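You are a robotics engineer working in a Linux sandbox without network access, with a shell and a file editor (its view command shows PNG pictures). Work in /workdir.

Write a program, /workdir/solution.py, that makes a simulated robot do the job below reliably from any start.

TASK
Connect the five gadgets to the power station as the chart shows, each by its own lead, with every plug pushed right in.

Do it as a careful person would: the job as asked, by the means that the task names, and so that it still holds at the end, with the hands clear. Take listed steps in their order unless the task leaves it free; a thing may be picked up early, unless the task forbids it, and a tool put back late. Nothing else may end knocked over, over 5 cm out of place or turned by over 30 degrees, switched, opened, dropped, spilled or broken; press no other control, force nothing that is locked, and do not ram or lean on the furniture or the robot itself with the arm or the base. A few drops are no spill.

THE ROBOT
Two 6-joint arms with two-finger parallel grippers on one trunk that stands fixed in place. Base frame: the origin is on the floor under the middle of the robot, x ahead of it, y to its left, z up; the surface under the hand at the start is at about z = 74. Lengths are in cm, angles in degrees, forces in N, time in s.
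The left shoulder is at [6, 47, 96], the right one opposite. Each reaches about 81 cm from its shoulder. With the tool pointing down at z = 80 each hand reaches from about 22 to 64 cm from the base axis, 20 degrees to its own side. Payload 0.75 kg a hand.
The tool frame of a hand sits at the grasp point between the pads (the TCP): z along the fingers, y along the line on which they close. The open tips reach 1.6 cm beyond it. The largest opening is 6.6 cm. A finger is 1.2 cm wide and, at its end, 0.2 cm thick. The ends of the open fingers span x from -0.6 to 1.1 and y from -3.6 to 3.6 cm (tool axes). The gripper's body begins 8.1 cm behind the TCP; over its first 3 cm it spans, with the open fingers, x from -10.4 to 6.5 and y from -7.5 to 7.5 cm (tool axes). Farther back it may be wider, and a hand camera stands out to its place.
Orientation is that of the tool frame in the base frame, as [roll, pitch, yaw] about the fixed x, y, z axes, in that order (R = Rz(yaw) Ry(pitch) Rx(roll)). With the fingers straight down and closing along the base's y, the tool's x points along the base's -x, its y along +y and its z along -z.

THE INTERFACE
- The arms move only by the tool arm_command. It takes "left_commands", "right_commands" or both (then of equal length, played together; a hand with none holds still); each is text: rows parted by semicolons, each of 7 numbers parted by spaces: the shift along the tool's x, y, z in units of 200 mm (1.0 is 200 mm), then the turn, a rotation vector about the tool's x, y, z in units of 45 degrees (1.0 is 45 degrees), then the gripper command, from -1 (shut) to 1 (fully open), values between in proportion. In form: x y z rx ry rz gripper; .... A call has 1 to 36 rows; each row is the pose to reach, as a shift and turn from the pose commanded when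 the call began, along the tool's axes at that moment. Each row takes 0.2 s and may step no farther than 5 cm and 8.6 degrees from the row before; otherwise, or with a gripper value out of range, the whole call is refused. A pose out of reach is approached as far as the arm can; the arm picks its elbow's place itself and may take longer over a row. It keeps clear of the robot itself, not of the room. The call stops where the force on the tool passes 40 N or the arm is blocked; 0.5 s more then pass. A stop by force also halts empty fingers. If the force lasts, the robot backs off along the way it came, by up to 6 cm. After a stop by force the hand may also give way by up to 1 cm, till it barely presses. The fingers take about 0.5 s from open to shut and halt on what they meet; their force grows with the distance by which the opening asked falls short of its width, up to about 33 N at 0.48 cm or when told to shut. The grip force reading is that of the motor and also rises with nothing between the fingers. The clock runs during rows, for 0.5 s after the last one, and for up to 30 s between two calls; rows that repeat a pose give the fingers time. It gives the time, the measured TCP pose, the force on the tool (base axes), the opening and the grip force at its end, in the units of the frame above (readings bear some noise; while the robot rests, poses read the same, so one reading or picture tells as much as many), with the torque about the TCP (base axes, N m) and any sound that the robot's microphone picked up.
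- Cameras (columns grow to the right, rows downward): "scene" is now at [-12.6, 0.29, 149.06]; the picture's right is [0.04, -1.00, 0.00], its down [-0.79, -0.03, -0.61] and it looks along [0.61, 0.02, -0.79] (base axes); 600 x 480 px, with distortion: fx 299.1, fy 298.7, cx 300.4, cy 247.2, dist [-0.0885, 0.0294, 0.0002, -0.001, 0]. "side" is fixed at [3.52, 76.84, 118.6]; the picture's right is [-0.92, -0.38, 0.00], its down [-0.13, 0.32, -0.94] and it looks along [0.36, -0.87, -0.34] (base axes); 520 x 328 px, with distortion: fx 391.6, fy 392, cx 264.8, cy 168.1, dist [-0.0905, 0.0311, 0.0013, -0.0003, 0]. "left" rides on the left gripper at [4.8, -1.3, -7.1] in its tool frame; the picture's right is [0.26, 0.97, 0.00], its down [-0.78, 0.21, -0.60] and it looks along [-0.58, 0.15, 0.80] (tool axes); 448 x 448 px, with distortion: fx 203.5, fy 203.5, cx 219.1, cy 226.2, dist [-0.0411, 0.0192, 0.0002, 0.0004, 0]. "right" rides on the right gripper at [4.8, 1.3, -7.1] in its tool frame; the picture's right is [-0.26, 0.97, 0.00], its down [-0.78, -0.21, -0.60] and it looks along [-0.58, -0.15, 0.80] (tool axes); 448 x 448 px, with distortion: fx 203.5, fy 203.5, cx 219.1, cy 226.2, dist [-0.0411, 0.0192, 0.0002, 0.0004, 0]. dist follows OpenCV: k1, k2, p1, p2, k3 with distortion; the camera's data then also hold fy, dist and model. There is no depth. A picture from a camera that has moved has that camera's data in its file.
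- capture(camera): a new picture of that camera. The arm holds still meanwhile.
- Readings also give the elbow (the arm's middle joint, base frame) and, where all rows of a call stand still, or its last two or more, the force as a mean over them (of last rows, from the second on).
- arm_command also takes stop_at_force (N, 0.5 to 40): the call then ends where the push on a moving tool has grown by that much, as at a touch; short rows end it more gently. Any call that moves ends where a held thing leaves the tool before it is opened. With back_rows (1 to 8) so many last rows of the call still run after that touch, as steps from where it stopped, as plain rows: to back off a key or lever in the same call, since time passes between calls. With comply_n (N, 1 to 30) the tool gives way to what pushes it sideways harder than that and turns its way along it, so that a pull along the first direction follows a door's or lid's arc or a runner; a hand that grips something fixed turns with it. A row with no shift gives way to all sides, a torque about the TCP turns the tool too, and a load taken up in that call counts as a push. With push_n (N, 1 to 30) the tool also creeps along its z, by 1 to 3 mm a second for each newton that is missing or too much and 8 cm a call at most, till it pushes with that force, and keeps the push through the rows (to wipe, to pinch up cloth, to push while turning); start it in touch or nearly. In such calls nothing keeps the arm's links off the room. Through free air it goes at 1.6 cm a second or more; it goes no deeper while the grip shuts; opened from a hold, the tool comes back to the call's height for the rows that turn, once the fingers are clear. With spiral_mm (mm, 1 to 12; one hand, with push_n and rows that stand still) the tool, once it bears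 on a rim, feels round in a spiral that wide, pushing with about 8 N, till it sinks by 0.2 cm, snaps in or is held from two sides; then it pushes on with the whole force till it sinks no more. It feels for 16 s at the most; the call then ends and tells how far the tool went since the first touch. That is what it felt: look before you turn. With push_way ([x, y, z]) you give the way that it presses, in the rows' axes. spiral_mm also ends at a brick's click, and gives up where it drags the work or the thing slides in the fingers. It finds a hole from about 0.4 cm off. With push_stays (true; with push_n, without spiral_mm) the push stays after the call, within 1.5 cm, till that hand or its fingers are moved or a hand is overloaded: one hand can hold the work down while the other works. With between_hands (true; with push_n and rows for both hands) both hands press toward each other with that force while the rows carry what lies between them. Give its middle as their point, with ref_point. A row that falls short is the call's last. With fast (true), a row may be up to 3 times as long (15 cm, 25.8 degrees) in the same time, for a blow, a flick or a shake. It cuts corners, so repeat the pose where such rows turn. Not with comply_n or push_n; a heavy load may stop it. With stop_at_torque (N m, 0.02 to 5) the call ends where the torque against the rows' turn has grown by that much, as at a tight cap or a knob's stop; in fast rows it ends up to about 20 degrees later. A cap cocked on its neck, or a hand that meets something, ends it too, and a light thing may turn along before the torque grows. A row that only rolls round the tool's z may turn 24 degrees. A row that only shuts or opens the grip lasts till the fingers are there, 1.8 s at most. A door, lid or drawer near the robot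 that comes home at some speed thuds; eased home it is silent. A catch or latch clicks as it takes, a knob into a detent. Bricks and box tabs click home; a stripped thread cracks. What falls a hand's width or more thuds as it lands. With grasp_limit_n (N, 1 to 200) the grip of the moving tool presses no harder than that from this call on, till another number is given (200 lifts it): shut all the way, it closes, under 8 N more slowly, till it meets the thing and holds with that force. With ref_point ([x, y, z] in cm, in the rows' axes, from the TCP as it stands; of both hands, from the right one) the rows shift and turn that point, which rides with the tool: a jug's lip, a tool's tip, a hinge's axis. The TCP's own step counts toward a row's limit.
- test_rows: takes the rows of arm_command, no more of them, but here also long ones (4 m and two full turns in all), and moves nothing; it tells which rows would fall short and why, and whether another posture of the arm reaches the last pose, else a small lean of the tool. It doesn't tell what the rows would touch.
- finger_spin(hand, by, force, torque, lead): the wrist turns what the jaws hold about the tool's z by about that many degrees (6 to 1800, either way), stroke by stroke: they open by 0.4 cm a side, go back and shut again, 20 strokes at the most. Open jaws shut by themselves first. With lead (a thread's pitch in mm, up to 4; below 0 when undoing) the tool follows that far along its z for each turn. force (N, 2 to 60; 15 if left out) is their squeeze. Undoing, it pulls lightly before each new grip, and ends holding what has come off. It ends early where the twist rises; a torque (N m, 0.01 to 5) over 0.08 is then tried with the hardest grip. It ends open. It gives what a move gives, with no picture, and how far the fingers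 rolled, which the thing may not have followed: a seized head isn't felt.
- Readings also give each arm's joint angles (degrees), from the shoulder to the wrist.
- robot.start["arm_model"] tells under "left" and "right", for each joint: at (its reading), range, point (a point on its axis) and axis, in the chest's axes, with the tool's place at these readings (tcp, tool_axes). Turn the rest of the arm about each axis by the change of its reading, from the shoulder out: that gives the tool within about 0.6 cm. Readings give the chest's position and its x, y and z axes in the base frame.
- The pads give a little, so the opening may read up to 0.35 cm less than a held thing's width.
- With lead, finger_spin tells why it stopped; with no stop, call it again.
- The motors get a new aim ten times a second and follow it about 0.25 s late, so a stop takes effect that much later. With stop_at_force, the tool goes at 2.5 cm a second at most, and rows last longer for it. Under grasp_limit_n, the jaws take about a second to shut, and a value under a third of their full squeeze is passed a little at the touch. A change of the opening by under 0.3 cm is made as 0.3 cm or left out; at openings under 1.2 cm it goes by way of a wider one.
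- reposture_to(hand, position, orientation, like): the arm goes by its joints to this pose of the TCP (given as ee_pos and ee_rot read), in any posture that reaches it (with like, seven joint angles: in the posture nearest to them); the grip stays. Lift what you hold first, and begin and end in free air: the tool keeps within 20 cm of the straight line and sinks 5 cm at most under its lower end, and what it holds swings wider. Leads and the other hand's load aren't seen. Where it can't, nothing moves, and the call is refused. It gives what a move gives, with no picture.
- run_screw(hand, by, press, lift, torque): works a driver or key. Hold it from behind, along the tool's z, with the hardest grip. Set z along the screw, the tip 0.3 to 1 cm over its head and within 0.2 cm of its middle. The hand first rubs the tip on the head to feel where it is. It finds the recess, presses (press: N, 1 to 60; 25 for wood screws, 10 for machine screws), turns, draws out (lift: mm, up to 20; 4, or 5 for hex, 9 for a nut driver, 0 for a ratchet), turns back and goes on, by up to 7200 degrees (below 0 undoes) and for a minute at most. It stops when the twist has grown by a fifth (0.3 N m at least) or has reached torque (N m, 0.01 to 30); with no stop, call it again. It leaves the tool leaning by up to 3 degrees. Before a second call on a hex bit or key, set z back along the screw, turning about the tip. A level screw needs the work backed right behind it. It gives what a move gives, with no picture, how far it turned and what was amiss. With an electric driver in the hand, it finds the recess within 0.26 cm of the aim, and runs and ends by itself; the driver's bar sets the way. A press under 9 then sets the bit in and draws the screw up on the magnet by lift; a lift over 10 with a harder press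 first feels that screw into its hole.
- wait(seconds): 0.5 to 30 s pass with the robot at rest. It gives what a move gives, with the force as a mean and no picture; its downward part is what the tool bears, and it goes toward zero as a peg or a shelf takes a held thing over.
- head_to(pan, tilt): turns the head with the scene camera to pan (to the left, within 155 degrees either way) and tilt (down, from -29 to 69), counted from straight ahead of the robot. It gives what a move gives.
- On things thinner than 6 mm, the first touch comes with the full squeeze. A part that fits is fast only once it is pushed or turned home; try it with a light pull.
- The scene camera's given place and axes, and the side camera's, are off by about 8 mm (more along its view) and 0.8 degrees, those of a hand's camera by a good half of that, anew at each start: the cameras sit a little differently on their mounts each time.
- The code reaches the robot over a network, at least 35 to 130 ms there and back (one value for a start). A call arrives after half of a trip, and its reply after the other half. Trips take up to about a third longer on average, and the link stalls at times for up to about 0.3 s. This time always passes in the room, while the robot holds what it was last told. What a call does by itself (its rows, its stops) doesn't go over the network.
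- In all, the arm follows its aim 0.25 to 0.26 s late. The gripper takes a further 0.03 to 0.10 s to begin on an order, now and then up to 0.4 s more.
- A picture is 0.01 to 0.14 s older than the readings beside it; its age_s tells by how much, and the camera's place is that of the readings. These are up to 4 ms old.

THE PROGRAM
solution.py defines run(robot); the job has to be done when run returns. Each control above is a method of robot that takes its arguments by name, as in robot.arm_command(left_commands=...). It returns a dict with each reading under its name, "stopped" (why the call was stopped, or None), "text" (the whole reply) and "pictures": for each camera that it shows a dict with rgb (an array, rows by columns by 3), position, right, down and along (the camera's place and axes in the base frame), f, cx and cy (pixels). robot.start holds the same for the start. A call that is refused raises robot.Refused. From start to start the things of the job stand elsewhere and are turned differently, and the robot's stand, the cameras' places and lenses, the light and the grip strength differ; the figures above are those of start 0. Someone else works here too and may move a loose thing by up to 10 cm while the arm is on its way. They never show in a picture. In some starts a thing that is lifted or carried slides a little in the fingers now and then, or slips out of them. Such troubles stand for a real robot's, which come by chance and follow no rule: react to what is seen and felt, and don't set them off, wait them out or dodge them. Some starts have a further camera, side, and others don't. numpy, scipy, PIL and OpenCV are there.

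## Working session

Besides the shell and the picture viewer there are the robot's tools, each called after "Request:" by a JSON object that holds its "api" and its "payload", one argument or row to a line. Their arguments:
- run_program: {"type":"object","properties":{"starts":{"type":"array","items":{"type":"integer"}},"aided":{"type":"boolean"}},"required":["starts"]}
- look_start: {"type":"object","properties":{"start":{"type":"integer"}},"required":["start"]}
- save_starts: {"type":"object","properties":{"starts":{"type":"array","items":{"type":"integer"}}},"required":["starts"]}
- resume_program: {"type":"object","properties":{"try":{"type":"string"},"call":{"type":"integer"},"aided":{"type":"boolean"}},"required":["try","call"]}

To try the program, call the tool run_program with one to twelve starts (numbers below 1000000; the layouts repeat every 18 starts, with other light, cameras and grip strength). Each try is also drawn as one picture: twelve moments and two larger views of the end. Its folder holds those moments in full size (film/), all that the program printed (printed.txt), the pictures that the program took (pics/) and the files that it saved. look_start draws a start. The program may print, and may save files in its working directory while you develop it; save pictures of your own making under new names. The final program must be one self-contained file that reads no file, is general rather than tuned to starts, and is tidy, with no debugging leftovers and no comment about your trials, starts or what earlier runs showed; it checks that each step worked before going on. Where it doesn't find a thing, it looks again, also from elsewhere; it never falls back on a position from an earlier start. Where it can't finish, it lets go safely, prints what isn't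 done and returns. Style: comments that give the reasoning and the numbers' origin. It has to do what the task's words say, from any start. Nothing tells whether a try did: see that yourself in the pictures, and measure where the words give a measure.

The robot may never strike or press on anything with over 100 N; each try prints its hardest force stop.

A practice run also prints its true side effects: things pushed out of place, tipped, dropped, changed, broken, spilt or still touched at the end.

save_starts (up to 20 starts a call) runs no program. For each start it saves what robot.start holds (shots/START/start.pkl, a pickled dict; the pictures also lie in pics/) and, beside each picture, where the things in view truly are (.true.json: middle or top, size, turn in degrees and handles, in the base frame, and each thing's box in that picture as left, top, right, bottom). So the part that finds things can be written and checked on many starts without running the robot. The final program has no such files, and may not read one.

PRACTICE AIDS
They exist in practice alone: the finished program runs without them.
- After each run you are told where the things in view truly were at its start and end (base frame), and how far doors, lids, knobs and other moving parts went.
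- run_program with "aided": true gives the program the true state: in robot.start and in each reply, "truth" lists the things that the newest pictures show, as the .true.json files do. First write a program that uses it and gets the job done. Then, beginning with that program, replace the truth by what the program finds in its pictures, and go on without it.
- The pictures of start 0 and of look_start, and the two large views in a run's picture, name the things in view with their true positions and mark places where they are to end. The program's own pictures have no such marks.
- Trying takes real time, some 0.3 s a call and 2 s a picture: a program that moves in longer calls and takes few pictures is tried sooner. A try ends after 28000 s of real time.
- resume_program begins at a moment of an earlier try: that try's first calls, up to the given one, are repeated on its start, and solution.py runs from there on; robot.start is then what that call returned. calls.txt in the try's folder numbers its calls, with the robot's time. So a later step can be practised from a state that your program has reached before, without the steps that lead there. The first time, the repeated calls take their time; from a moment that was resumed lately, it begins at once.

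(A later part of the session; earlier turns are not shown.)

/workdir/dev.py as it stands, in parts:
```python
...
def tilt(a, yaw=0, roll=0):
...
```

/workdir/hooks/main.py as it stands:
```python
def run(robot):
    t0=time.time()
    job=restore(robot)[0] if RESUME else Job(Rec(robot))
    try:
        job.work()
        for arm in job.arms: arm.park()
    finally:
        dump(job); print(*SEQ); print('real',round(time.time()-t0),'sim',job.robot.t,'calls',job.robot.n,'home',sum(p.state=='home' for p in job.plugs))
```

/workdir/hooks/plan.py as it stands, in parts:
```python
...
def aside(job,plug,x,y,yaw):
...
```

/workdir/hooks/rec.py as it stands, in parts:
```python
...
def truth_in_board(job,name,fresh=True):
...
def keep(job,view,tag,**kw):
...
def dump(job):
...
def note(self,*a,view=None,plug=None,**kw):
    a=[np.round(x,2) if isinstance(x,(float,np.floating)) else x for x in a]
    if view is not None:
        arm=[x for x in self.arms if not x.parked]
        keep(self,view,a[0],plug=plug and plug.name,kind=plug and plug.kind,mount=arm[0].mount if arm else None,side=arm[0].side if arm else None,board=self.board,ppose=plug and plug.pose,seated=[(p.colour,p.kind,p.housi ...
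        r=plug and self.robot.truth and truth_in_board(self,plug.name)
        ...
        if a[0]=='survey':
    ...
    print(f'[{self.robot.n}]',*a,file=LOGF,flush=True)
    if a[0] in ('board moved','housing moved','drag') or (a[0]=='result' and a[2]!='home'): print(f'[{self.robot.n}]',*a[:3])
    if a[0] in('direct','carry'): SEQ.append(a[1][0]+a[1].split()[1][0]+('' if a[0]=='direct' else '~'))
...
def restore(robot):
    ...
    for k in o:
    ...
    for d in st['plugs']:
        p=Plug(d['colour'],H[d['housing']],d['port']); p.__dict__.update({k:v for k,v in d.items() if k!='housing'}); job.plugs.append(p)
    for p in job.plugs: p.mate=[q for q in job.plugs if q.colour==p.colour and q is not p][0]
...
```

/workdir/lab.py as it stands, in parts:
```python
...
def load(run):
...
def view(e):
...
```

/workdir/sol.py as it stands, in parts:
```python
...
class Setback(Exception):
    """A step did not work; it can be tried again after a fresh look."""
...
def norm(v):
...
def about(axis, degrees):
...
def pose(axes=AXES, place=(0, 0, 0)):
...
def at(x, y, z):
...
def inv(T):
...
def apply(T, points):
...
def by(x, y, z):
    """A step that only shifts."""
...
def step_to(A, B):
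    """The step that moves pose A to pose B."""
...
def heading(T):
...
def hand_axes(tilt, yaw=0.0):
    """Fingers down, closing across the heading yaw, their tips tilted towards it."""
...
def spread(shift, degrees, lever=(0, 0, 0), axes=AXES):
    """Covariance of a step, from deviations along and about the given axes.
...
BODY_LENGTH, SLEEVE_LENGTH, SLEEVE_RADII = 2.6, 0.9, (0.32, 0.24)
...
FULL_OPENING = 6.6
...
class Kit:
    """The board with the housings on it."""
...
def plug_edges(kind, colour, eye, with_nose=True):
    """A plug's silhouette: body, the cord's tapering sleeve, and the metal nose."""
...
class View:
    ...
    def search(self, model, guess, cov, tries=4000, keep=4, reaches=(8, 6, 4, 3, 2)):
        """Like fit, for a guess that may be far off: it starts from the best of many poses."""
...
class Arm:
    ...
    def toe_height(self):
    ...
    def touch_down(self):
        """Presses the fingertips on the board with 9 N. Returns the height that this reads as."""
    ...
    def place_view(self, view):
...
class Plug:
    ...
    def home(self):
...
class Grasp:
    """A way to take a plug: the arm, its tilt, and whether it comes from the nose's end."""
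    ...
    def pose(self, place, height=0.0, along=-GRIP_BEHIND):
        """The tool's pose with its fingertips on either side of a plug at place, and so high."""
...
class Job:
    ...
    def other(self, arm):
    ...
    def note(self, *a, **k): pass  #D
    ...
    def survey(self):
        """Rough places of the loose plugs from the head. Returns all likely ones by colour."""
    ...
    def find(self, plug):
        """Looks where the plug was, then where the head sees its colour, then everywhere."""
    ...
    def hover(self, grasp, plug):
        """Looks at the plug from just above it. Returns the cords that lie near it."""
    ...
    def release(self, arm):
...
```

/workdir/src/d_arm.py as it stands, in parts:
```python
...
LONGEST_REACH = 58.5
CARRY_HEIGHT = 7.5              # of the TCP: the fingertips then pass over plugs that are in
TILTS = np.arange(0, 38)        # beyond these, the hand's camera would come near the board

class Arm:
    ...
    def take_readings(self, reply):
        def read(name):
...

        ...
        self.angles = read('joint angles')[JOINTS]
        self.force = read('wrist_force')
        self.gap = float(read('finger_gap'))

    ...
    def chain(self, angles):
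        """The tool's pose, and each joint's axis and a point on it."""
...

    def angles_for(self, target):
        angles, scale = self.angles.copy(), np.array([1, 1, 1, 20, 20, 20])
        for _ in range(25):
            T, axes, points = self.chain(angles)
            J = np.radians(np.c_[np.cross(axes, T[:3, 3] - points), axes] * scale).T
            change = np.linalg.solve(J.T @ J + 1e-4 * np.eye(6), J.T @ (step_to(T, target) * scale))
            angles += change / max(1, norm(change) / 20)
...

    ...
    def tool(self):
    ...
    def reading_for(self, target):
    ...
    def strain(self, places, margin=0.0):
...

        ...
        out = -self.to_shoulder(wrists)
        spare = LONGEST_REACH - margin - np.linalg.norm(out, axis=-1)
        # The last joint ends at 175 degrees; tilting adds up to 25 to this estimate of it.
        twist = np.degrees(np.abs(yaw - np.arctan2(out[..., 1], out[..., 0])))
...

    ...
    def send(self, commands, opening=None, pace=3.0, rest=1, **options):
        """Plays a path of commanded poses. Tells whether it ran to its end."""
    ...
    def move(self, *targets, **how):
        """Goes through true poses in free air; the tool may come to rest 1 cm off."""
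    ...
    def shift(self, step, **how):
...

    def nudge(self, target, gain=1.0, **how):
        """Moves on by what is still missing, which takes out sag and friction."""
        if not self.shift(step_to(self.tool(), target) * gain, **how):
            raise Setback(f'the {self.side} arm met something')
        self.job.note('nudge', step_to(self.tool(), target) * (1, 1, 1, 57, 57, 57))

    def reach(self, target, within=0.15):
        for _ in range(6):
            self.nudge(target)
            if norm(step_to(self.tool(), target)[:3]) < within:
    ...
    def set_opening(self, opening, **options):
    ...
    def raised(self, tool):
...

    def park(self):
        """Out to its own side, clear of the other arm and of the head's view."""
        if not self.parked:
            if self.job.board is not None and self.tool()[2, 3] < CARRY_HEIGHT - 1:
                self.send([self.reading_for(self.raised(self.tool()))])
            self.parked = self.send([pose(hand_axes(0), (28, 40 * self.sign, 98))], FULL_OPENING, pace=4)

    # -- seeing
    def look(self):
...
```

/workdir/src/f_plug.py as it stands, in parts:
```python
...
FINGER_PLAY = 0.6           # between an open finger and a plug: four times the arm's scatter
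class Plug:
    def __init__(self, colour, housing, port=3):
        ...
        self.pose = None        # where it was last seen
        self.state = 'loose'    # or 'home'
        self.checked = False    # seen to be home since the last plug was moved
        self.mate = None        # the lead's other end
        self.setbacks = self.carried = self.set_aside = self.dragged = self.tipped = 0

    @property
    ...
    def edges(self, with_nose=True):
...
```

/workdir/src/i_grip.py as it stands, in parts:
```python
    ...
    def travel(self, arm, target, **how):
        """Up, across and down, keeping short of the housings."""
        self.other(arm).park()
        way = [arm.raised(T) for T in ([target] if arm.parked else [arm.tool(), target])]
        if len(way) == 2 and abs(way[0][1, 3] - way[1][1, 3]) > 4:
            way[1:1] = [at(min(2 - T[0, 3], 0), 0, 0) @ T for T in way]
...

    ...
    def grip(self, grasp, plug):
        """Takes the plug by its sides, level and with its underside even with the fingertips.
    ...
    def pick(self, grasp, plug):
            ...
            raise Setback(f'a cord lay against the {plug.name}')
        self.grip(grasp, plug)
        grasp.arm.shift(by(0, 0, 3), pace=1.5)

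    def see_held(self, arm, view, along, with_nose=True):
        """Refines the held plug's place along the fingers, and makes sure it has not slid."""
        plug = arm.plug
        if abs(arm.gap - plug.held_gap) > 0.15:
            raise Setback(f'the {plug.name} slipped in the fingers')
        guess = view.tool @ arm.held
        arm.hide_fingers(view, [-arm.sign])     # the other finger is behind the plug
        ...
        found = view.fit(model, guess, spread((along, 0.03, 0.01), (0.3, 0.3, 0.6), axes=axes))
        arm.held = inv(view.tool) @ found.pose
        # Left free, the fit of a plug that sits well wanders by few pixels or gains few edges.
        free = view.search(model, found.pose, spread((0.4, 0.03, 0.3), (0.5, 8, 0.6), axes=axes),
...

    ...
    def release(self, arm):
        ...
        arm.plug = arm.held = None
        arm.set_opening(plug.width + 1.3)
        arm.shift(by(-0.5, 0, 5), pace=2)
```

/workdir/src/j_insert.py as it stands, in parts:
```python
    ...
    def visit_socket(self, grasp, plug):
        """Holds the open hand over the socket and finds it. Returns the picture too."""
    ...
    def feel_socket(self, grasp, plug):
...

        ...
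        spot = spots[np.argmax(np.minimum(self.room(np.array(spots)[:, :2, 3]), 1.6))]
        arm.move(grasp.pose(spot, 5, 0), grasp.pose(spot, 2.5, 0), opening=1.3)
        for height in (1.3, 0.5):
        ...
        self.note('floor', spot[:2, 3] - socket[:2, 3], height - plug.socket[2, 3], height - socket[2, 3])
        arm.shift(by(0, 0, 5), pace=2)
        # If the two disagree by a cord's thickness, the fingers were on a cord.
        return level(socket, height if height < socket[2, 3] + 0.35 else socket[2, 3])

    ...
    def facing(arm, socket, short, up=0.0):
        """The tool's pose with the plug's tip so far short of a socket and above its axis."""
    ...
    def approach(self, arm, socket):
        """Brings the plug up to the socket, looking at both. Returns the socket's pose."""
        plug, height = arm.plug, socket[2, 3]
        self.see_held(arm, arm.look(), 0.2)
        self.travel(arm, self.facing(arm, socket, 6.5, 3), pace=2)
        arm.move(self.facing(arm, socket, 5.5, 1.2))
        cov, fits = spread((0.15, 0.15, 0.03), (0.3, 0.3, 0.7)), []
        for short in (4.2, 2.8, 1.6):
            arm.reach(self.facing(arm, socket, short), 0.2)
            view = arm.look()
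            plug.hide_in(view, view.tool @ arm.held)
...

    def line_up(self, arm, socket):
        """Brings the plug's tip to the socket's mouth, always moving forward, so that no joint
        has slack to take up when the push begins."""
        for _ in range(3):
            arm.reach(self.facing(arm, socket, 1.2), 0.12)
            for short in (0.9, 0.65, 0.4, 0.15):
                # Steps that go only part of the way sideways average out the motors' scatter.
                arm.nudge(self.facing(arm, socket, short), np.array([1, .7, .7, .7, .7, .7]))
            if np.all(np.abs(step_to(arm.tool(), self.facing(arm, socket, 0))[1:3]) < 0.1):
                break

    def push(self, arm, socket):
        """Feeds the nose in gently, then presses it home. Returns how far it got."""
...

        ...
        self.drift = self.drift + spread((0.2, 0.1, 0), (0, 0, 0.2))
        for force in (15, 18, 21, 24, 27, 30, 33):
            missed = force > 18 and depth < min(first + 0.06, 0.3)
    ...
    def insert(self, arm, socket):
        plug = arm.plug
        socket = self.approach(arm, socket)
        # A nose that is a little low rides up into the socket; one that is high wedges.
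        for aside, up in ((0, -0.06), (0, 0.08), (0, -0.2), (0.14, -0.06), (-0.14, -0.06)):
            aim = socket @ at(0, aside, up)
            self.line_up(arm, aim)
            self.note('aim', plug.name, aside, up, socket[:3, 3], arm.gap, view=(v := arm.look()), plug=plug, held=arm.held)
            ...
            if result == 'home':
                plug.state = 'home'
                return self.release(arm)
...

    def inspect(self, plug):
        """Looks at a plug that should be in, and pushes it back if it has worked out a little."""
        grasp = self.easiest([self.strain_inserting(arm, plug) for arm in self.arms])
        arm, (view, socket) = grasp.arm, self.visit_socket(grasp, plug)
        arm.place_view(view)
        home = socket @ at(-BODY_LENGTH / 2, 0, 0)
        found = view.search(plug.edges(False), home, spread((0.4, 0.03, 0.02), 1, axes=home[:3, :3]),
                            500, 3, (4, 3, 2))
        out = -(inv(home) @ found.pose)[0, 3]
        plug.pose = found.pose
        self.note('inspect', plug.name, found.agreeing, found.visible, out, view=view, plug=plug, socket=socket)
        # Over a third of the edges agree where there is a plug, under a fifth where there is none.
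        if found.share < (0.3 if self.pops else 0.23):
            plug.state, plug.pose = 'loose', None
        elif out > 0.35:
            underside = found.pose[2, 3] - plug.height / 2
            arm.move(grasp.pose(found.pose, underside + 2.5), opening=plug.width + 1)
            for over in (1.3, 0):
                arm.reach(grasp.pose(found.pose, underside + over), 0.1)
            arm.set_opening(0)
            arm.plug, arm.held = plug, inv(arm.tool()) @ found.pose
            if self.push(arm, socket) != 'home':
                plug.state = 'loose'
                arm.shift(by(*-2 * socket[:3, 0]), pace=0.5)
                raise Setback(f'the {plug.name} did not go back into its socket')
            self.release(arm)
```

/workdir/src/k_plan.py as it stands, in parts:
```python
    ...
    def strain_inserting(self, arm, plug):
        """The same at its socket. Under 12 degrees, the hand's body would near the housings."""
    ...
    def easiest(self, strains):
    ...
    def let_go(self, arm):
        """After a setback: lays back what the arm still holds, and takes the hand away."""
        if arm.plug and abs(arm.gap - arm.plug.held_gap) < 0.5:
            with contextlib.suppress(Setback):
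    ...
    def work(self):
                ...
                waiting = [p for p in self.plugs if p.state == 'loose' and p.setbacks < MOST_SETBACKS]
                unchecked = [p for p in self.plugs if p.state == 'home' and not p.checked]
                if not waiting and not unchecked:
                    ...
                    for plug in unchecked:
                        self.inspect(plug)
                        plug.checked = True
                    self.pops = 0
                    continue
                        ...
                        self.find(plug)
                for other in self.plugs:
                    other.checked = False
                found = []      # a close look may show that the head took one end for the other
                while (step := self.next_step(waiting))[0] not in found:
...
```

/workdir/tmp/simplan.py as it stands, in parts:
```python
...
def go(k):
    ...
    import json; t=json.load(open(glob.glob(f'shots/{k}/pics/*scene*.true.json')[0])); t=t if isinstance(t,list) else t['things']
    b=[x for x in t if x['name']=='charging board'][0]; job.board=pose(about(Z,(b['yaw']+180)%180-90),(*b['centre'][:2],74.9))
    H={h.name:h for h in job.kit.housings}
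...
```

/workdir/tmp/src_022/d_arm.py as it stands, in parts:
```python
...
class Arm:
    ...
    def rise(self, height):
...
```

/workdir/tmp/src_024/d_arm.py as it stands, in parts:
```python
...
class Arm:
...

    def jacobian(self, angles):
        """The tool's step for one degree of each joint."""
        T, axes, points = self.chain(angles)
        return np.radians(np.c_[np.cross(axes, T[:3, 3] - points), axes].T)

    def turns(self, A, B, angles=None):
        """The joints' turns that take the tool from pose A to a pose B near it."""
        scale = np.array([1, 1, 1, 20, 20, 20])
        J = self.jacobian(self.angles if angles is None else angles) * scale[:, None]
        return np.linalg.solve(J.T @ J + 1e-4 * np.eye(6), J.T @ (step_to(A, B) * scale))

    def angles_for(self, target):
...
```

```bash
cd /workdir; cp -r src tmp/src_027; python3 - <<'E'
import re
def sub(f,a,b):
    s=open(f).read(); assert s.count(a)==1,(f,a,s.count(a)); open(f,'w').write(s.replace(a,b))
d='src/d_arm.py'
sub(d,'''CARRY_HEIGHT = 7.5              # of the TCP: the fingertips then pass over plugs that are in
''','''# The robot keeps upright fingertips beyond this x, as it reads them, and so its hand off its
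# body; tilted ones must stay out by a third of the wrist's setback more (from test_rows).
NEAREST_X = 24.8
CARRY_HEIGHT = 8.5              # of the TCP: the fingertips then pass over plugs that are in
''')
sub(d,'''    def angles_for(self, target):
        angles, scale = self.angles.copy(), np.array([1, 1, 1, 20, 20, 20])
        for _ in range(25):
            T, axes, points = self.chain(angles)
            J = np.radians(np.c_[np.cross(axes, T[:3, 3] - points), axes] * scale).T
''','''    def jacobian(self, angles):
        """The tool's pose, and its step for one degree of each joint."""
        T, axes, points = self.chain(angles)
        return T, np.radians(np.c_[np.cross(axes, T[:3, 3] - points), axes].T)

    def angles_for(self, target):
        angles, scale = self.angles.copy(), np.array([1, 1, 1, 20, 20, 20])
        for _ in range(25):
            T, J = self.jacobian(angles)
            J *= scale[:, None]
''')
sub(d,'''        spare = LONGEST_REACH - margin - np.linalg.norm(out, axis=-1)
''','''        nearest = NEAREST_X - self.reading_for(pose(hand_axes(15), -10 * X))[0, 3] - 10
        spare = np.minimum(LONGEST_REACH - np.linalg.norm(out, axis=-1),
                           x - 0.35 * back * np.cos(yaw) - nearest) - margin
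''')
sub(d,'''    def nudge(self, target, gain=1.0, **how):
        """Moves on by what is still missing, which takes out sag and friction."""
        if not self.shift(step_to(self.tool(), target) * gain, **how):
            raise Setback(f'the {self.side} arm met something')
        self.job.note('nudge', step_to(self.tool(), target) * (1, 1, 1, 57, 57, 57))

    def reach(self, target, within=0.15):
        for _ in range(6):
''','''    def nudge(self, target, gain=1.0):
        """Moves on by what is still missing, which takes out sag and friction.

        Friction holds the shoulder till its command has turned back by over 2 degrees, or 2 cm
        at the tool. So fine moves go down or outward, which both lower the upper arm, and what
        would raise it is left to the other joints, at the price of a slight tilt.
        """
        step = step_to(self.tool(), target) * gain
        J = np.kron(np.eye(2), self.job.board[:3, :3].T) @ self.jacobian(self.angles)[1]
        if np.linalg.solve(J, step)[1] * J[2, 1] > 0:
            J, weight = np.delete(J, 1, 1), np.array([1, 1, 1, 6, 6, 6])
            step = J @ np.linalg.lstsq(J * weight[:, None], step * weight, rcond=None)[0]
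        if not self.shift(step):
            raise Setback(f'the {self.side} arm met something')
        self.job.note('nudge', step_to(self.tool(), target) * (1, 1, 1, 57, 57, 57))

    def reach(self, target, within=0.15):
        for _ in range(4):
''')
sub(d,'''    def park(self):
        """Out to its own side, clear of the other arm and of the head's view."""
        if not self.parked:
            if self.job.board is not None and self.tool()[2, 3] < CARRY_HEIGHT - 1:
                self.send([self.reading_for(self.raised(self.tool()))])
            self.parked = self.send([pose(hand_axes(0), (28, 40 * self.sign, 98))], FULL_OPENING, pace=4)
''','''    def rise(self):
        """Up to carrying height with the fingers as they are: opening would sweep plugs aside."""
        if self.job.board is not None and self.tool()[2, 3] < CARRY_HEIGHT - 2.5:
            self.send([self.reading_for(self.raised(at(-0.5, 0, 0) @ self.tool()))], pace=2)

    def park(self):
        """Out to its own side, clear of the other arm and of the head's view."""
        if not self.parked:
            self.rise()
            place = pose(hand_axes(0), (28, 40 * self.sign, 98))
            self.parked = self.send([place], FULL_OPENING, pace=4)
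''')
sub(d,"        self.force = read('wrist_force')\n","")
g='src/i_grip.py'
sub(g,'''        self.other(arm).park()
        way = [arm.raised(T)''','''        self.other(arm).park()
        arm.rise()
        way = [arm.raised(T)''')
sub(g,'''        self.grip(grasp, plug)
        grasp.arm.shift(by(0, 0, 3), pace=1.5)
''','''        self.grip(grasp, plug)
        grasp.arm.rise()
''')
sub(g,'''        arm.set_opening(plug.width + 1.3)
        arm.shift(by(-0.5, 0, 5), pace=2)
''','''        arm.set_opening(plug.width + 1.3)
        arm.rise()
''')
sub(g,'''        arm.held = inv(view.tool) @ found.pose
        # Left free''','''        # The pads set it sideways better than the picture can tell.
        arm.held = arm.held @ at((inv(guess) @ found.pose)[0, 3], 0, 0)
        # Left free''')
j='src/j_insert.py'
sub(j,'''opening=1.3)''','''opening=0.5)''')
sub(j,'''        arm.shift(by(0, 0, 5), pace=2)
        # If the two''','''        # If the two''')
sub(j,'''        plug, height = arm.plug, socket[2, 3]
        self.see_held(arm, arm.look(), 0.2)
        self.travel(arm, self.facing(arm, socket, 6.5, 3), pace=2)
        arm.move(self.facing(arm, socket, 5.5, 1.2))
''','''        plug, height = arm.plug, socket[2, 3]
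        arm.move(self.facing(arm, socket, 6.5, 3), self.facing(arm, socket, 5.5, 1.2), pace=1.5)
''')
sub(j,'''            arm.reach(self.facing(arm, socket, short), 0.2)
''','''            arm.reach(self.facing(arm, socket, short), 0.3)
''')
s=open(j).read(); a=s.index('    def line_up'); b=s.index('    def push')
s=s[:a]+'''    def line_up(self, arm, socket):
        """Brings the plug's tip to the socket's mouth, always moving forward, so that no joint
        has slack to take up when the push begins."""
        for short in (1.2, 0.9, 0.65, 0.4) + (0.15,) * 6:
            # Steps that go only part of the way sideways average out the motors' scatter.
            arm.nudge(self.facing(arm, socket, short), np.array([1, .7, .7, .7, .7, .7]))
            tip = apply(inv(socket) @ arm.tool() @ arm.held, arm.plug.tip)
            if short < 0.4 and np.all(np.abs(tip[1:]) < 0.08):
                break

'''+s[b:]
open(j,'w').write(s)
sub(j,'''        plug = arm.plug
        socket = self.approach(arm, socket)
''','''        plug = arm.plug
        self.see_held(arm, arm.look(), 0.2)
        self.travel(arm, self.facing(arm, socket, 6.5, 3), pace=2)
''')
sub(j,'''            aim = socket @ at(0, aside, up)
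''','''            socket = self.approach(arm, socket)
            aim = socket @ at(0, aside, up)
''')
E
python3 build.py; cat > tmp/t.py <<'E'
from lab import *
kit=Kit(); H={h.name:h for h in kit.housings}
rows=[]
for run in sorted(glob.glob('runs/027_*')+glob.glob('runs/024_*')):
    for e in load(run[5:]):
        if e['tag']!='inspect': continue
        v=view(e); c=e['plug'].split()[0]; kind=e['kind']; home=e['socket']@at(-1.3,0,0)
        model=lambda eye:plug_edges(kind,c,eye,False); ax=home[:3,:3]
        t=e['truth'].get(e['plug']); 
        if t: T=inv(e['tboard'])@pose(about(Z,t['yaw']+90),t['centre']); d=(inv(home)@T)[:3,3]; ty=(heading(T)+90)%180-90
        else: d=np.full(3,9.);ty=0
        o=[]
        for cov in (spread((0.3,0.03,0.02),(1,1,7),lever=-1.5*ax[:,0],axes=ax),):
            f=v.search(model,home,cov,2000,4,(4,3,2)); r=inv(home)@f.pose
            o+=[round(f.share,2),round(-apply(r,1.3*X)[0]+1.3,2),round(heading(r))]
        rows.append((norm(d)<0.7,o[0],run[5:],e['n'],e['plug'],o,d,round(ty)))
seated=[r for r in rows if r[0]]
print(len(seated),'seated; out range',min(r[5][1] for r in seated),max(r[5][1] for r in seated))
for r in sorted(seated,key=lambda r:r[1])[:10]: print(*r[2:])
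print(); 
for r in sorted(seated,key=lambda r:-abs(r[5][1]))[:6]: print(*r[2:])
print()
for r in sorted(seated,key=lambda r:-abs(r[5][2]))[:10]: print(*r[2:])
print()
for r in rows:
    if not r[0]: print(*r[2:])
E
./py tmp/t.py
```

```text
136 seated; out range -0.19 0.38
024_start0 800 black small plug [0.43, np.float64(0.05), -2] [ 0.46 -0.13 -0.17] -1
027_start6 712 black small plug [0.5, np.float64(-0.01), -2] [ 0.33 -0.09 -0.26] 0
024_start1 1129 white wide plug [0.52, np.float64(0.09), -2] [0.15 0.07 0.03] -1
027_start1 1477 white wide plug [0.52, np.float64(0.13), -3] [0.1  0.07 0.05] -2
024_start1 359 purple wide plug [0.53, np.float64(-0.01), -1] [-0.02 -0.01  0.12] 3
024_start1 1134 purple wide plug [0.53, np.float64(-0.01), 1] [0.06 0.04 0.1 ] 0
027_start1 1471 black wide plug [0.53, np.float64(0.38), -11] [-0.24  0.4   0.1 ] -11
027_start6 714 purple wide plug [0.54, np.float64(0.12), -2] [0.02 0.1  0.13] -1
027_start6 1521 purple wide plug [0.54, np.float64(-0.01), 0] [-0.01  0.08  0.16] -1
024_start6 1010 purple wide plug [0.55, np.float64(0.01), 2] [ 0.01 -0.15  0.03] 1

027_start1 1471 black wide plug [0.53, np.float64(0.38), -11] [-0.24  0.4   0.1 ] -11
027_start15 1078 red wide plug [0.55, np.float64(0.34), -11] [-0.22  0.3   0.06] -11
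027_start7 1182 red wide plug [0.75, np.float64(0.33), -6] [-0.13  0.23 -0.11] -6
027_start1 1461 red wide plug [0.78, np.float64(0.28), 1] [-0.16 -0.01 -0.12] 1
027_start6 1897 black wide plug [0.69, np.float64(0.27), -13] [-0.35  0.47  0.04] -12
027_start6 746 red wide plug [0.63, np.float64(0.26), -7] [-0.26  0.31 -0.17] -7

027_start6 1897 black wide plug [0.69, np.float64(0.27), -13] [-0.35  0.47  0.04] -12
027_start1 1471 black wide plug [0.53, np.float64(0.38), -11] [-0.24  0.4   0.1 ] -11
027_start15 1078 red wide plug [0.55, np.float64(0.34), -11] [-0.22  0.3   0.06] -11
027_start1 1467 yellow wide plug [0.55, np.float64(0.05), -9] [-0.01  0.28  0.05] -7
024_start7 1156 yellow small plug [0.78, np.float64(0.02), 8] [ 0.19 -0.34 -0.07] 10
027_start6 699 red wide plug [0.71, np.float64(0.2), -7] [-0.24  0.35 -0.02] -6
027_start6 746 red wide plug [0.63, np.float64(0.26), -7] [-0.26  0.31 -0.17] -7
027_start7 1182 red wide plug [0.75, np.float64(0.33), -6] [-0.13  0.23 -0.11] -6
024_start0 802 white wide plug [0.66, np.float64(0.01), -5] [ 0.08 -0.    0.18] -3
024_start1 1123 yellow wide plug [0.58, np.float64(0.01), -5] [ 0.15  0.19 -0.02] -5

024_start1 350 red wide plug [0.18, np.float64(0.07), 0] [ -8.03 -20.38  -2.55] -32
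024_start7 455 red wide plug [0.13, np.float64(0.03), 1] [ -5.64 -18.88  -2.37] 26
027_start6 709 black wide plug [0.14, np.float64(0.03), 4] [-0.93  2.13 -2.55] 28
027_start6 752 yellow wide plug [0.12, np.float64(-0.1), -17] [-0.88  1.78 -1.41] 21
027_start6 1392 black wide plug [0.18, np.float64(-0.18), 20] [-0.99  2.08 -2.56] 23
027_start6 1516 black wide plug [0.14, np.float64(-0.1), 19] [-1.03  2.07 -2.56] 24
```

```bash
cd /workdir; python3 - <<'E'
def sub(f,a,b):
    s=open(f).read(); assert s.count(a)==1,(f,a,s.count(a)); open(f,'w').write(s.replace(a,b))
j='src/j_insert.py'
s=open(j).read(); a=s.index('    def inspect')
s=s[:a]+'''    def inspect(self, plug):
        """Looks at a plug that should be in, and pushes it back if it has worked out a little."""
        grasp = self.easiest([self.strain_inserting(arm, plug) for arm in self.arms])
        arm, (view, socket) = grasp.arm, self.visit_socket(grasp, plug)
        arm.place_view(view)
        home = socket @ at(-BODY_LENGTH / 2, 0, 0)
        play = spread((0.3, 0.03, 0.02), (1, 1, 7), lever=-1.5 * home[:3, 0], axes=home[:3, :3])
        found = view.search(plug.edges(False), home, play, 2000, 4, (4, 3, 2))
        out = -apply(inv(socket) @ found.pose, BODY_LENGTH / 2 * X)[0]
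        self.note('inspect', plug.name, found.agreeing, found.visible, out, heading(inv(home) @ found.pose), view=view, plug=plug, socket=socket)
        # Over two fifths of the edges agree where there is a plug, under one where there is none.
        if found.share < 0.3:
            plug.state, plug.pose = 'loose', None
        elif out < 0.2:         # the picture tells this to about 0.15 cm
            plug.state = 'checked'
        elif plug.pushed_again == 2:
            plug.state = 'doubtful'
        else:
            plug.pushed_again += 1
            self.note('push again', plug.name, out)
            underside = found.pose[2, 3] - plug.height / 2
            arm.move(grasp.pose(found.pose, underside + 2.5), opening=plug.width + 2 * FINGER_PLAY)
            for over in (1.3, 0.5, 0):
                arm.reach(grasp.pose(found.pose, underside + over))
            arm.set_opening(0)
            arm.plug, arm.held = plug, inv(arm.tool()) @ found.pose
            self.push(arm, socket, hardest=15 + 9 * plug.pushed_again)
            self.release(arm)
'''
open(j,'w').write(s)
sub(j,"def push(self, arm, socket):","def push(self, arm, socket, hardest=33):")
sub(j,"for force in (15, 18, 21, 24, 27, 30, 33):","for force in range(15, hardest + 1, 3):")
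sub(j,"plug.state = 'home'","plug.state = 'in'")
f='src/f_plug.py'
sub(f,'''        self.state = 'loose'    # or 'home'
        self.checked = False    # seen to be home since the last plug was moved
''','''        self.state = 'loose'    # or 'in' once it has snapped, then 'checked' or 'doubtful'
''')
sub(f,"self.dragged = self.tipped = 0","self.dragged = self.tipped = 0\n        self.pushed_again = 0")
k='src/k_plan.py'
sub(k,"if p.state == 'home' and not p.checked]","if p.state == 'in']")
sub(k,'''                        self.inspect(plug)
                        plug.checked = True
''','''                        self.inspect(plug)
''')
sub(k,'''                for other in self.plugs:
                    other.checked = False
''','''                for other in self.plugs:        # any cord that is moved may pull at them
                    other.state = 'loose' if other.state == 'loose' else 'in'
''')
sub(k,"if arm.plug and abs(arm.gap","if arm.plug and arm.plug.state == 'loose' and abs(arm.gap")
sub('hooks/main.py',"sum(p.state=='home' for p in job.plugs)","sum(p.state=='checked' for p in job.plugs)")
sub('hooks/rec.py',"job.plugs.append(p)","job.plugs.append(p); p.state={'home':'in'}.get(p.state,p.state)")
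sub('hooks/rec.py',"'housing moved','drag')","'housing moved','drag','push again')")
sub('tmp/simplan.py',"b=[x for x in t if x['name']=='charging board'][0]; job.board=pose(about(Z,(b['yaw']+180)%180-90),(*b['centre'][:2],74.9))","b=[x for x in t if x['name']=='purple wide plug'][0]; job.board=pose(about(Z,(b['yaw']+180)%180-90),(*np.subtract(b['centre'][:2],(.93,2.9)),74.9))")
E
cat > hooks/roll.py <<'E'

def run(robot):
    job=restore(robot)[0]; job.survey()
    plug=[p for p in job.plugs if p.name=='white small plug'][0]; arm=job.arms[0]; grasp=Grasp(arm,15)
    def tr(tag):
        v=arm.look(); r=truth_in_board(job,plug.name); keep(job,v,'held',plug=plug.name,kind=plug.kind,held=inv(v.tool)@plug.pose)
        return f"{tag} g{arm.gap:.2f} t{arm.toe_height():.2f}"+(f" z{r[0][2,3]:.1f} top{r[1]['foot_top_z'][1]-74.9:.1f} p{r[1]['tilt']}" if r else '')
    try:
      for var in VARS:
        job.find(plug); job.hover(grasp,plug)
        arm.move(grasp.pose(plug.pose,3),opening=plug.width+1.4)
        for h in (2,1.3,0.8): arm.nudge(grasp.pose(plug.pose,h))
        o=[tr('open')]
        for c in var.split():
            if c[0]=='h':
                for _ in range(3):
                    arm.nudge(grasp.pose(plug.pose,float(c[1:])))
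                    if arm.toe_height()<float(c[1:])+0.1: break
            elif c[0]=='f': arm.set_opening(0,grasp_limit_n=float(c[1:])); o.append(tr(c))
            elif c=='d': arm.touch_down(); o.append(tr(c))
        print(var,'::',' | '.join(o))
        arm.set_opening(2.7,grasp_limit_n=200); arm.rise()
    finally: dump(job)
VARS=['h0.4 f3 f200 f3 d f200','h0.55 f3 d f200','h0.45 f200 f3 d f200','h0.5 f8 d f200','h0.5 f1 d f200']
E
python3 tmp/mkres.py 027_start15 642 rec roll; ./py tmp/simplan.py 0 1 12 6 7 9
```

```text
0 [38. -2.] bsL15>-2,14,0 psR15>-8,-20,0 pwL15>-11,6,-75 rsR15 rwR15>-1,4,0 rwL15 bsL15>1,-0,0 bwL15 bsR15 ywL15 ysL15 wwR15 wsR15>-10,-7,-75 wsL15 pwR6>3,-4,0 pwR15 psR15
1 [44.  4.] bsL15>-11,8,0 psL15>-14,-6,0 pwL37 rsR23 rwR15>-13,1,0 rwL15 bsL15>-15,-2,0 bwL15 bsR15 ywL15 ysL15 wwR15>-14,-14,-60 wwL24 wsR15>-15,-10,0 wsL15 psR15
12 [44. -7.] bsL15>-11,8,0 psR15>-14,-6,0 pwR15 rsR15 rwR15>-6,11,0 rwL23 bsR15>-14,0,0 bwL15>-12,7,0 bwR20 bsR15 ywL37 ysL15 wwR15 wsR15>-13,7,0 wsL16 psR15
6 [43.  3.] bsL15>-11,8,0 psL15>-14,-6,0 pwL37 rsR16 rwR15>-12,2,0 rwL15 bsL15>-13,-2,0 bwL15 bsR15 ywL15 ysL15 wwR15>-13,-14,-60 wwL23 wsR15>-13,-10,-15 wsL15 psR15
7 [38.  4.] bsL15>-2,14,0 psR15>-9,-20,0 pwL0>-13,4,0 rsR15 rwR15>-3,-2,0 rwL15 bsL15>-8,-9,0 bwL15 bsR15 ywL15 ysL15 wwR15>-10,-12,-60 wwL15 wsR15>-10,-6,45 wsL15 pwR1>-9,-16,0 pwR15 psR15
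9 [39. -6.] bsL15>-10,8,0 psR15>-9,-20,0 pwR5>-13,4,0 rsR15 rwR15>0,8,0 rwL15 bsR15>3,-0,0 bwL15>-8,8,0 bwR15 bsR15 ywL18 ysL15 wwR15 wsR15>-11,-7,-60 wsL20 pwR5>3,-4,0 pwR15 psR15
```

Request:
{"api": "resume_program", "payload": {
  "try": "027_start15",
  "call": 642,
  "aided": true
}}

```text
start 15: the program ran to its end; ended at 983 s after 103 calls; force stops 1, the hardest at 40 N; side effects: none; picture: runs/029_start15/film.png
truly, at the start (base frame, cm): red charging lead middle [32.2, -20.5, 75.1]; red wide plug middle [43.6, -17.6, 75.3], turned -90.0 degrees; red small plug middle [43.6, -23.4, 75.5], turned -90.0 degrees; yellow charging lead middle [32.2, 20.0, 75.1]; yellow wide plug middle [43.6, 22.9, 75.3], turned -90.0 degrees; yellow small plug middle [43.5, 17.1, 75.3], turned -90.0 degrees; black charging lead middle [32.2, 6.5, 75.1]; black wide plug middle [43.6, 9.4, 75.3], turned -90.0 degrees; black small plug middle [43.6, 3.6, 75.5], turned -90.0 degrees; white charging lead middle [32.2, -34.0, 75.1]; white wide plug middle [43.6, -31.1, 75.3], turned -90.0 degrees; white small plug middle [43.5, -36.9, 75.3], turned -90.0 degrees; purple charging lead middle [32.2, -7.0, 75.1]; purple wide plug middle [43.6, -4.1, 75.3], turned -90.0 degrees; purple small plug middle [43.5, -9.9, 75.3], turned -90.0 degrees; charging board middle [42.7, -7.0, 76.0], turned -90.0 degrees
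truly, at the end (base frame, cm): red charging lead middle [42.8, -8.5, 76.1]; red wide plug middle [49.2, 4.0, 78.1], turned -103.0 degrees; red small plug middle [54.5, -20.0, 77.1], turned -91.0 degrees; yellow charging lead middle [44.9, 12.4, 76.4]; yellow wide plug middle [49.5, -0.1, 78.1], turned -92.0 degrees; yellow small plug middle [54.9, 23.5, 77.1], turned -90.0 degrees; black charging lead middle [42.4, -17.6, 76.1]; black wide plug middle [49.5, -4.1, 78.1], turned -86.0 degrees; black small plug middle [53.9, -29.5, 77.1], turned -91.0 degrees; white charging lead middle [37.0, 3.6, 76.0]; white wide plug middle [49.5, -7.8, 78.1], turned -91.0 degrees; white small plug middle [27.0, 4.3, 75.6], turned -161.0 degrees; purple charging lead middle [36.2, -5.7, 75.6]; purple wide plug middle [49.4, -11.7, 78.1], turned -87.0 degrees; purple small plug middle [27.8, -15.3, 75.3], turned 175.0 degrees; charging board middle [42.8, -7.0, 76.0], turned -90.0 degrees
h0.4 f3 f200 f3 d f200 :: open g2.69 t0.78 z0.7 top1.3 p90 | f3 g1.46 t0.15 z0.6 top1.3 p91 | f200 g1.37 t0.15 z0.6 top1.3 p91 | f3 g1.44 t0.14 z0.6 top1.2 p90 | d g1.44 t0.09 z0.6 top1.2 p90 | f200 g1.34 t0.09 z0.6 top1.2 p90
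h0.55 f3 d f200 :: open g2.69 t0.73 z0.7 top1.3 p90 | f3 g1.27 t0.47 z0.5 top1.1 p87 | d g1.27 t0.09 z0.4 top0.9 p90 | f200 g1.20 t0.09 z0.4 top0.8 p90
h0.45 f200 f3 d f200 :: open g2.69 t0.92 z0.7 top1.3 p90 | f200 g1.39 t0.29 z0.6 top1.3 p90 | f3 g1.46 t0.29 z0.6 top1.3 p90 | d g1.42 t0.07 z0.6 top1.2 p90 | f200 g1.20 t0.07 z0.5 top1.0 p89
h0.5 f8 d f200 :: open g2.69 t0.72 z0.7 top1.3 p90 | f8 g1.46 t0.35 z0.7 top1.4 p90 | d g1.25 t0.09 z0.5 top1.1 p86 | f200 g1.20 t0.08 z0.5 top1.1 p86
h0.5 f1 d f200 :: open g2.69 t0.59 z0.7 top1.3 p90 | f1 g1.46 t0.34 z0.6 top1.2 p90 | d g1.27 t0.10 z0.5 top1.0 p87 | f200 g1.20 t0.10 z0.5 top1.0 p87
```

```bash
cd /workdir && ls && wc -l src/* && cat build.py && cat hooks/main.py && cat hooks/rec.py
```

```text
__pycache__
ba.py
build.py
chart.py
dev.py
dev2.py
dyn.py
fing.py
fing2.py
fing3.py
gt.py
hooks
kin.py
kin2.py
lab.py
pics
py
rect.py
runs
scn.py
shots
sol.py
solution.py
src
start0
tmp
tools.py
vis.py
   99 src/a_geom.py
  216 src/b_things.py
  140 src/c_view.py
  271 src/d_arm.py
  190 src/e_plugs.py
   52 src/f2_chart.py
  149 src/f_plug.py
  169 src/g_job.py
   72 src/h_find.py
  158 src/i_grip.py
  172 src/j_insert.py
  148 src/k_plan.py
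 1836 total
import glob,sys
src=''.join(open(f).read() for f in sorted(glob.glob('/workdir/src/[a-y]*_*.py'),key=lambda f:f.replace('_',' ')))
open('/workdir/sol.py','w').write(src)
if len(sys.argv)>1:
    extra='' if sys.argv[1]=='final' else ''.join(open('/workdir/hooks/'+n+'.py').read() for n in sys.argv[1:])
    open('/workdir/solution.py','w').write(src+extra)

def run(robot):
    t0=time.time()
    job=restore(robot)[0] if RESUME else Job(Rec(robot))
    try:
        job.work()
        for arm in job.arms: arm.park()
    finally:
        dump(job); print(*SEQ); print('real',round(time.time()-t0),'sim',job.robot.t,'calls',job.robot.n,'home',sum(p.state=='checked' for p in job.plugs))

# ---- development hooks
import pickle, time
np.set_printoptions(precision=2,suppress=True,linewidth=170)
class Rec:
    def __init__(s,robot): s.r=robot; s.start=robot.start; s.truth={}; s.fresh={}; s.n=0; s.t=0; s.Refused=robot.Refused; s.take(robot.start)
    def take(s,o):
        if 'truth' in o: s.fresh={t['name']:t for t in o['truth']}; s.truth.update(s.fresh)
        s.t=o.get('time',s.t)
    def __getattr__(s,k):
        f=getattr(s.r,k)
        def g(**kw):
            o=f(**kw); s.n+=1
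            if k=='capture': s.take(o)
            s.t=o.get('time',s.t)
            if o.get('stopped'): print(f'[{s.n}] STOP',o['stopped'][:400],file=LOGF)
            for l in o['text'].split('\n'):
                if 'heard' in l or 'out of reach' in l: print(f'[{s.n}]',l[:170],file=LOGF)
                if 'heard' in l and 'snap' not in l: print(f'  [{s.n}]',l[:100])
            return o
        return g
VIEWS=[];SEQ=[]
def truth_board(job):
    if 'charging board' not in job.robot.truth: return job.board
    b=job.robot.truth['charging board']; return pose(about(Z,(b['yaw']+180)%180-90),(*b['centre'][:2],74.9))
def truth_in_board(job,name,fresh=True):
    t=(job.robot.fresh if fresh else job.robot.truth).get(name)
    if t is None: return None
    T=inv(truth_board(job))@pose(about(Z,t['yaw']+90),t['centre']); return T,t
def keep(job,view,tag,**kw):
    d=dict(view.__dict__); d.pop('log',None); d['hidden']=np.packbits(d['hidden'])
    VIEWS.append(dict(tag=tag,n=job.robot.n,view=d,truth=dict(job.robot.fresh),tboard=truth_board(job) if job.robot.truth else None,**kw))
def dump(job):
    pickle.dump((VIEWS,[(a.errors,a.mount) for a in job.arms]),open('views.pkl','wb'))
LOGF=open('log.txt','w')
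def note(self,*a,view=None,plug=None,**kw):
    a=[np.round(x,2) if isinstance(x,(float,np.floating)) else x for x in a]
    if view is not None:
        arm=[x for x in self.arms if not x.parked]
        keep(self,view,a[0],plug=plug and plug.name,kind=plug and plug.kind,mount=arm[0].mount if arm else None,side=arm[0].side if arm else None,board=self.board,ppose=plug and plug.pose,seated=[(p.colour,p.kind,p.housing.name,p.port) for p in self.plugs if p.state!='loose'],**kw)
        r=plug and self.robot.truth and truth_in_board(self,plug.name)
        if r and a[0] in('spot','low') and plug.pose is not None: a+=['err',(plug.pose-r[0])[:3,3],round((heading(plug.pose)-heading(r[0])+90)%180-90),r[1]['tilt'],r[1]['foot_top_z']]
        if r and 'held' in kw: T=view.tool@kw['held']; a+=['err',(T-r[0])[:3,3],round(np.degrees(np.arccos(T[2,0]))-r[1]['tilt'],1)]
        if a[0]=='survey':
            a+=[' | '.join(f"{p.name[:2]}{p.kind[0]} {p.pose[0,3]:.0f},{p.pose[1,3]:.0f} {heading(p.pose):.0f}" for p in self.plugs if p.state=='loose' and p.pose is not None)]
            if self.robot.truth: a+=['B',truth_board(self)[:2,3],round(heading(truth_board(self)))]
    print(f'[{self.robot.n}]',*a,file=LOGF,flush=True)
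    if a[0] in ('board moved','housing moved','drag','push again') or (a[0]=='result' and a[2]!='home'): print(f'[{self.robot.n}]',*a[:3])
    if a[0] in('direct','carry'): SEQ.append(a[1][0]+a[1].split()[1][0]+('' if a[0]=='direct' else '~'))
Job.note=note

CK={}
def state(job):
    g=lambda o,ks:{k:getattr(o,k) for k in ks}
    return dict(job=g(job,('board','drift','head_error','snaps','pops')),arms=[g(a,('errors','mount','given_mount','command','opening','parked','model','chest','shoulder','held'))|{'plug':a.plug and a.plug.name} for a in job.arms],
      housings=[h.pose for h in job.kit.housings],plugs=[{k:v for k,v in p.__dict__.items() if k not in('housing','mate')}|{'housing':p.housing.name} for p in job.plugs])
def checkpoint(job,**kw):
    CK[job.robot.n]=pickle.dumps(state(job)|kw); pickle.dump(CK,open('ck.pkl','wb')); print(f'[{job.robot.n}] CK',kw,file=LOGF,flush=True)
def restore(robot):
    st=pickle.loads(RESUME[1]); robot.start['arm_model']={s:a['model'] for s,a in zip(('left','right'),st['arms'])}
    o=robot.wait(seconds=0.5)
    for k in o:
        if k!='pictures': robot.start[k]=o[k]
    fake=dict(right=(1,0,0),down=(0,1,0),along=(0,0,1),position=(0,0,0)); robot.start['pictures']=dict(left=fake,right=fake)
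    job=Job(Rec(robot)); job.robot.n=RESUME[0]+1; job.__dict__.update(st['job']); H={h.name:h for h in job.kit.housings}
    for h,p in zip(job.kit.housings,st['housings']): h.pose=p
    for d in st['plugs']:
        p=Plug(d['colour'],H[d['housing']],d['port']); p.__dict__.update({k:v for k,v in d.items() if k!='housing'}); job.plugs.append(p); p.state={'home':'in'}.get(p.state,p.state)
    for p in job.plugs: p.mate=[q for q in job.plugs if q.colour==p.colour and q is not p][0]
    for a,d in zip(job.arms,st['arms']):
        a.__dict__.update(d); a.plug=([p for p in job.plugs if p.name==d['plug']] or [None])[0]
    return job,st
Job.checkpoint=checkpoint
RESUME=None
```

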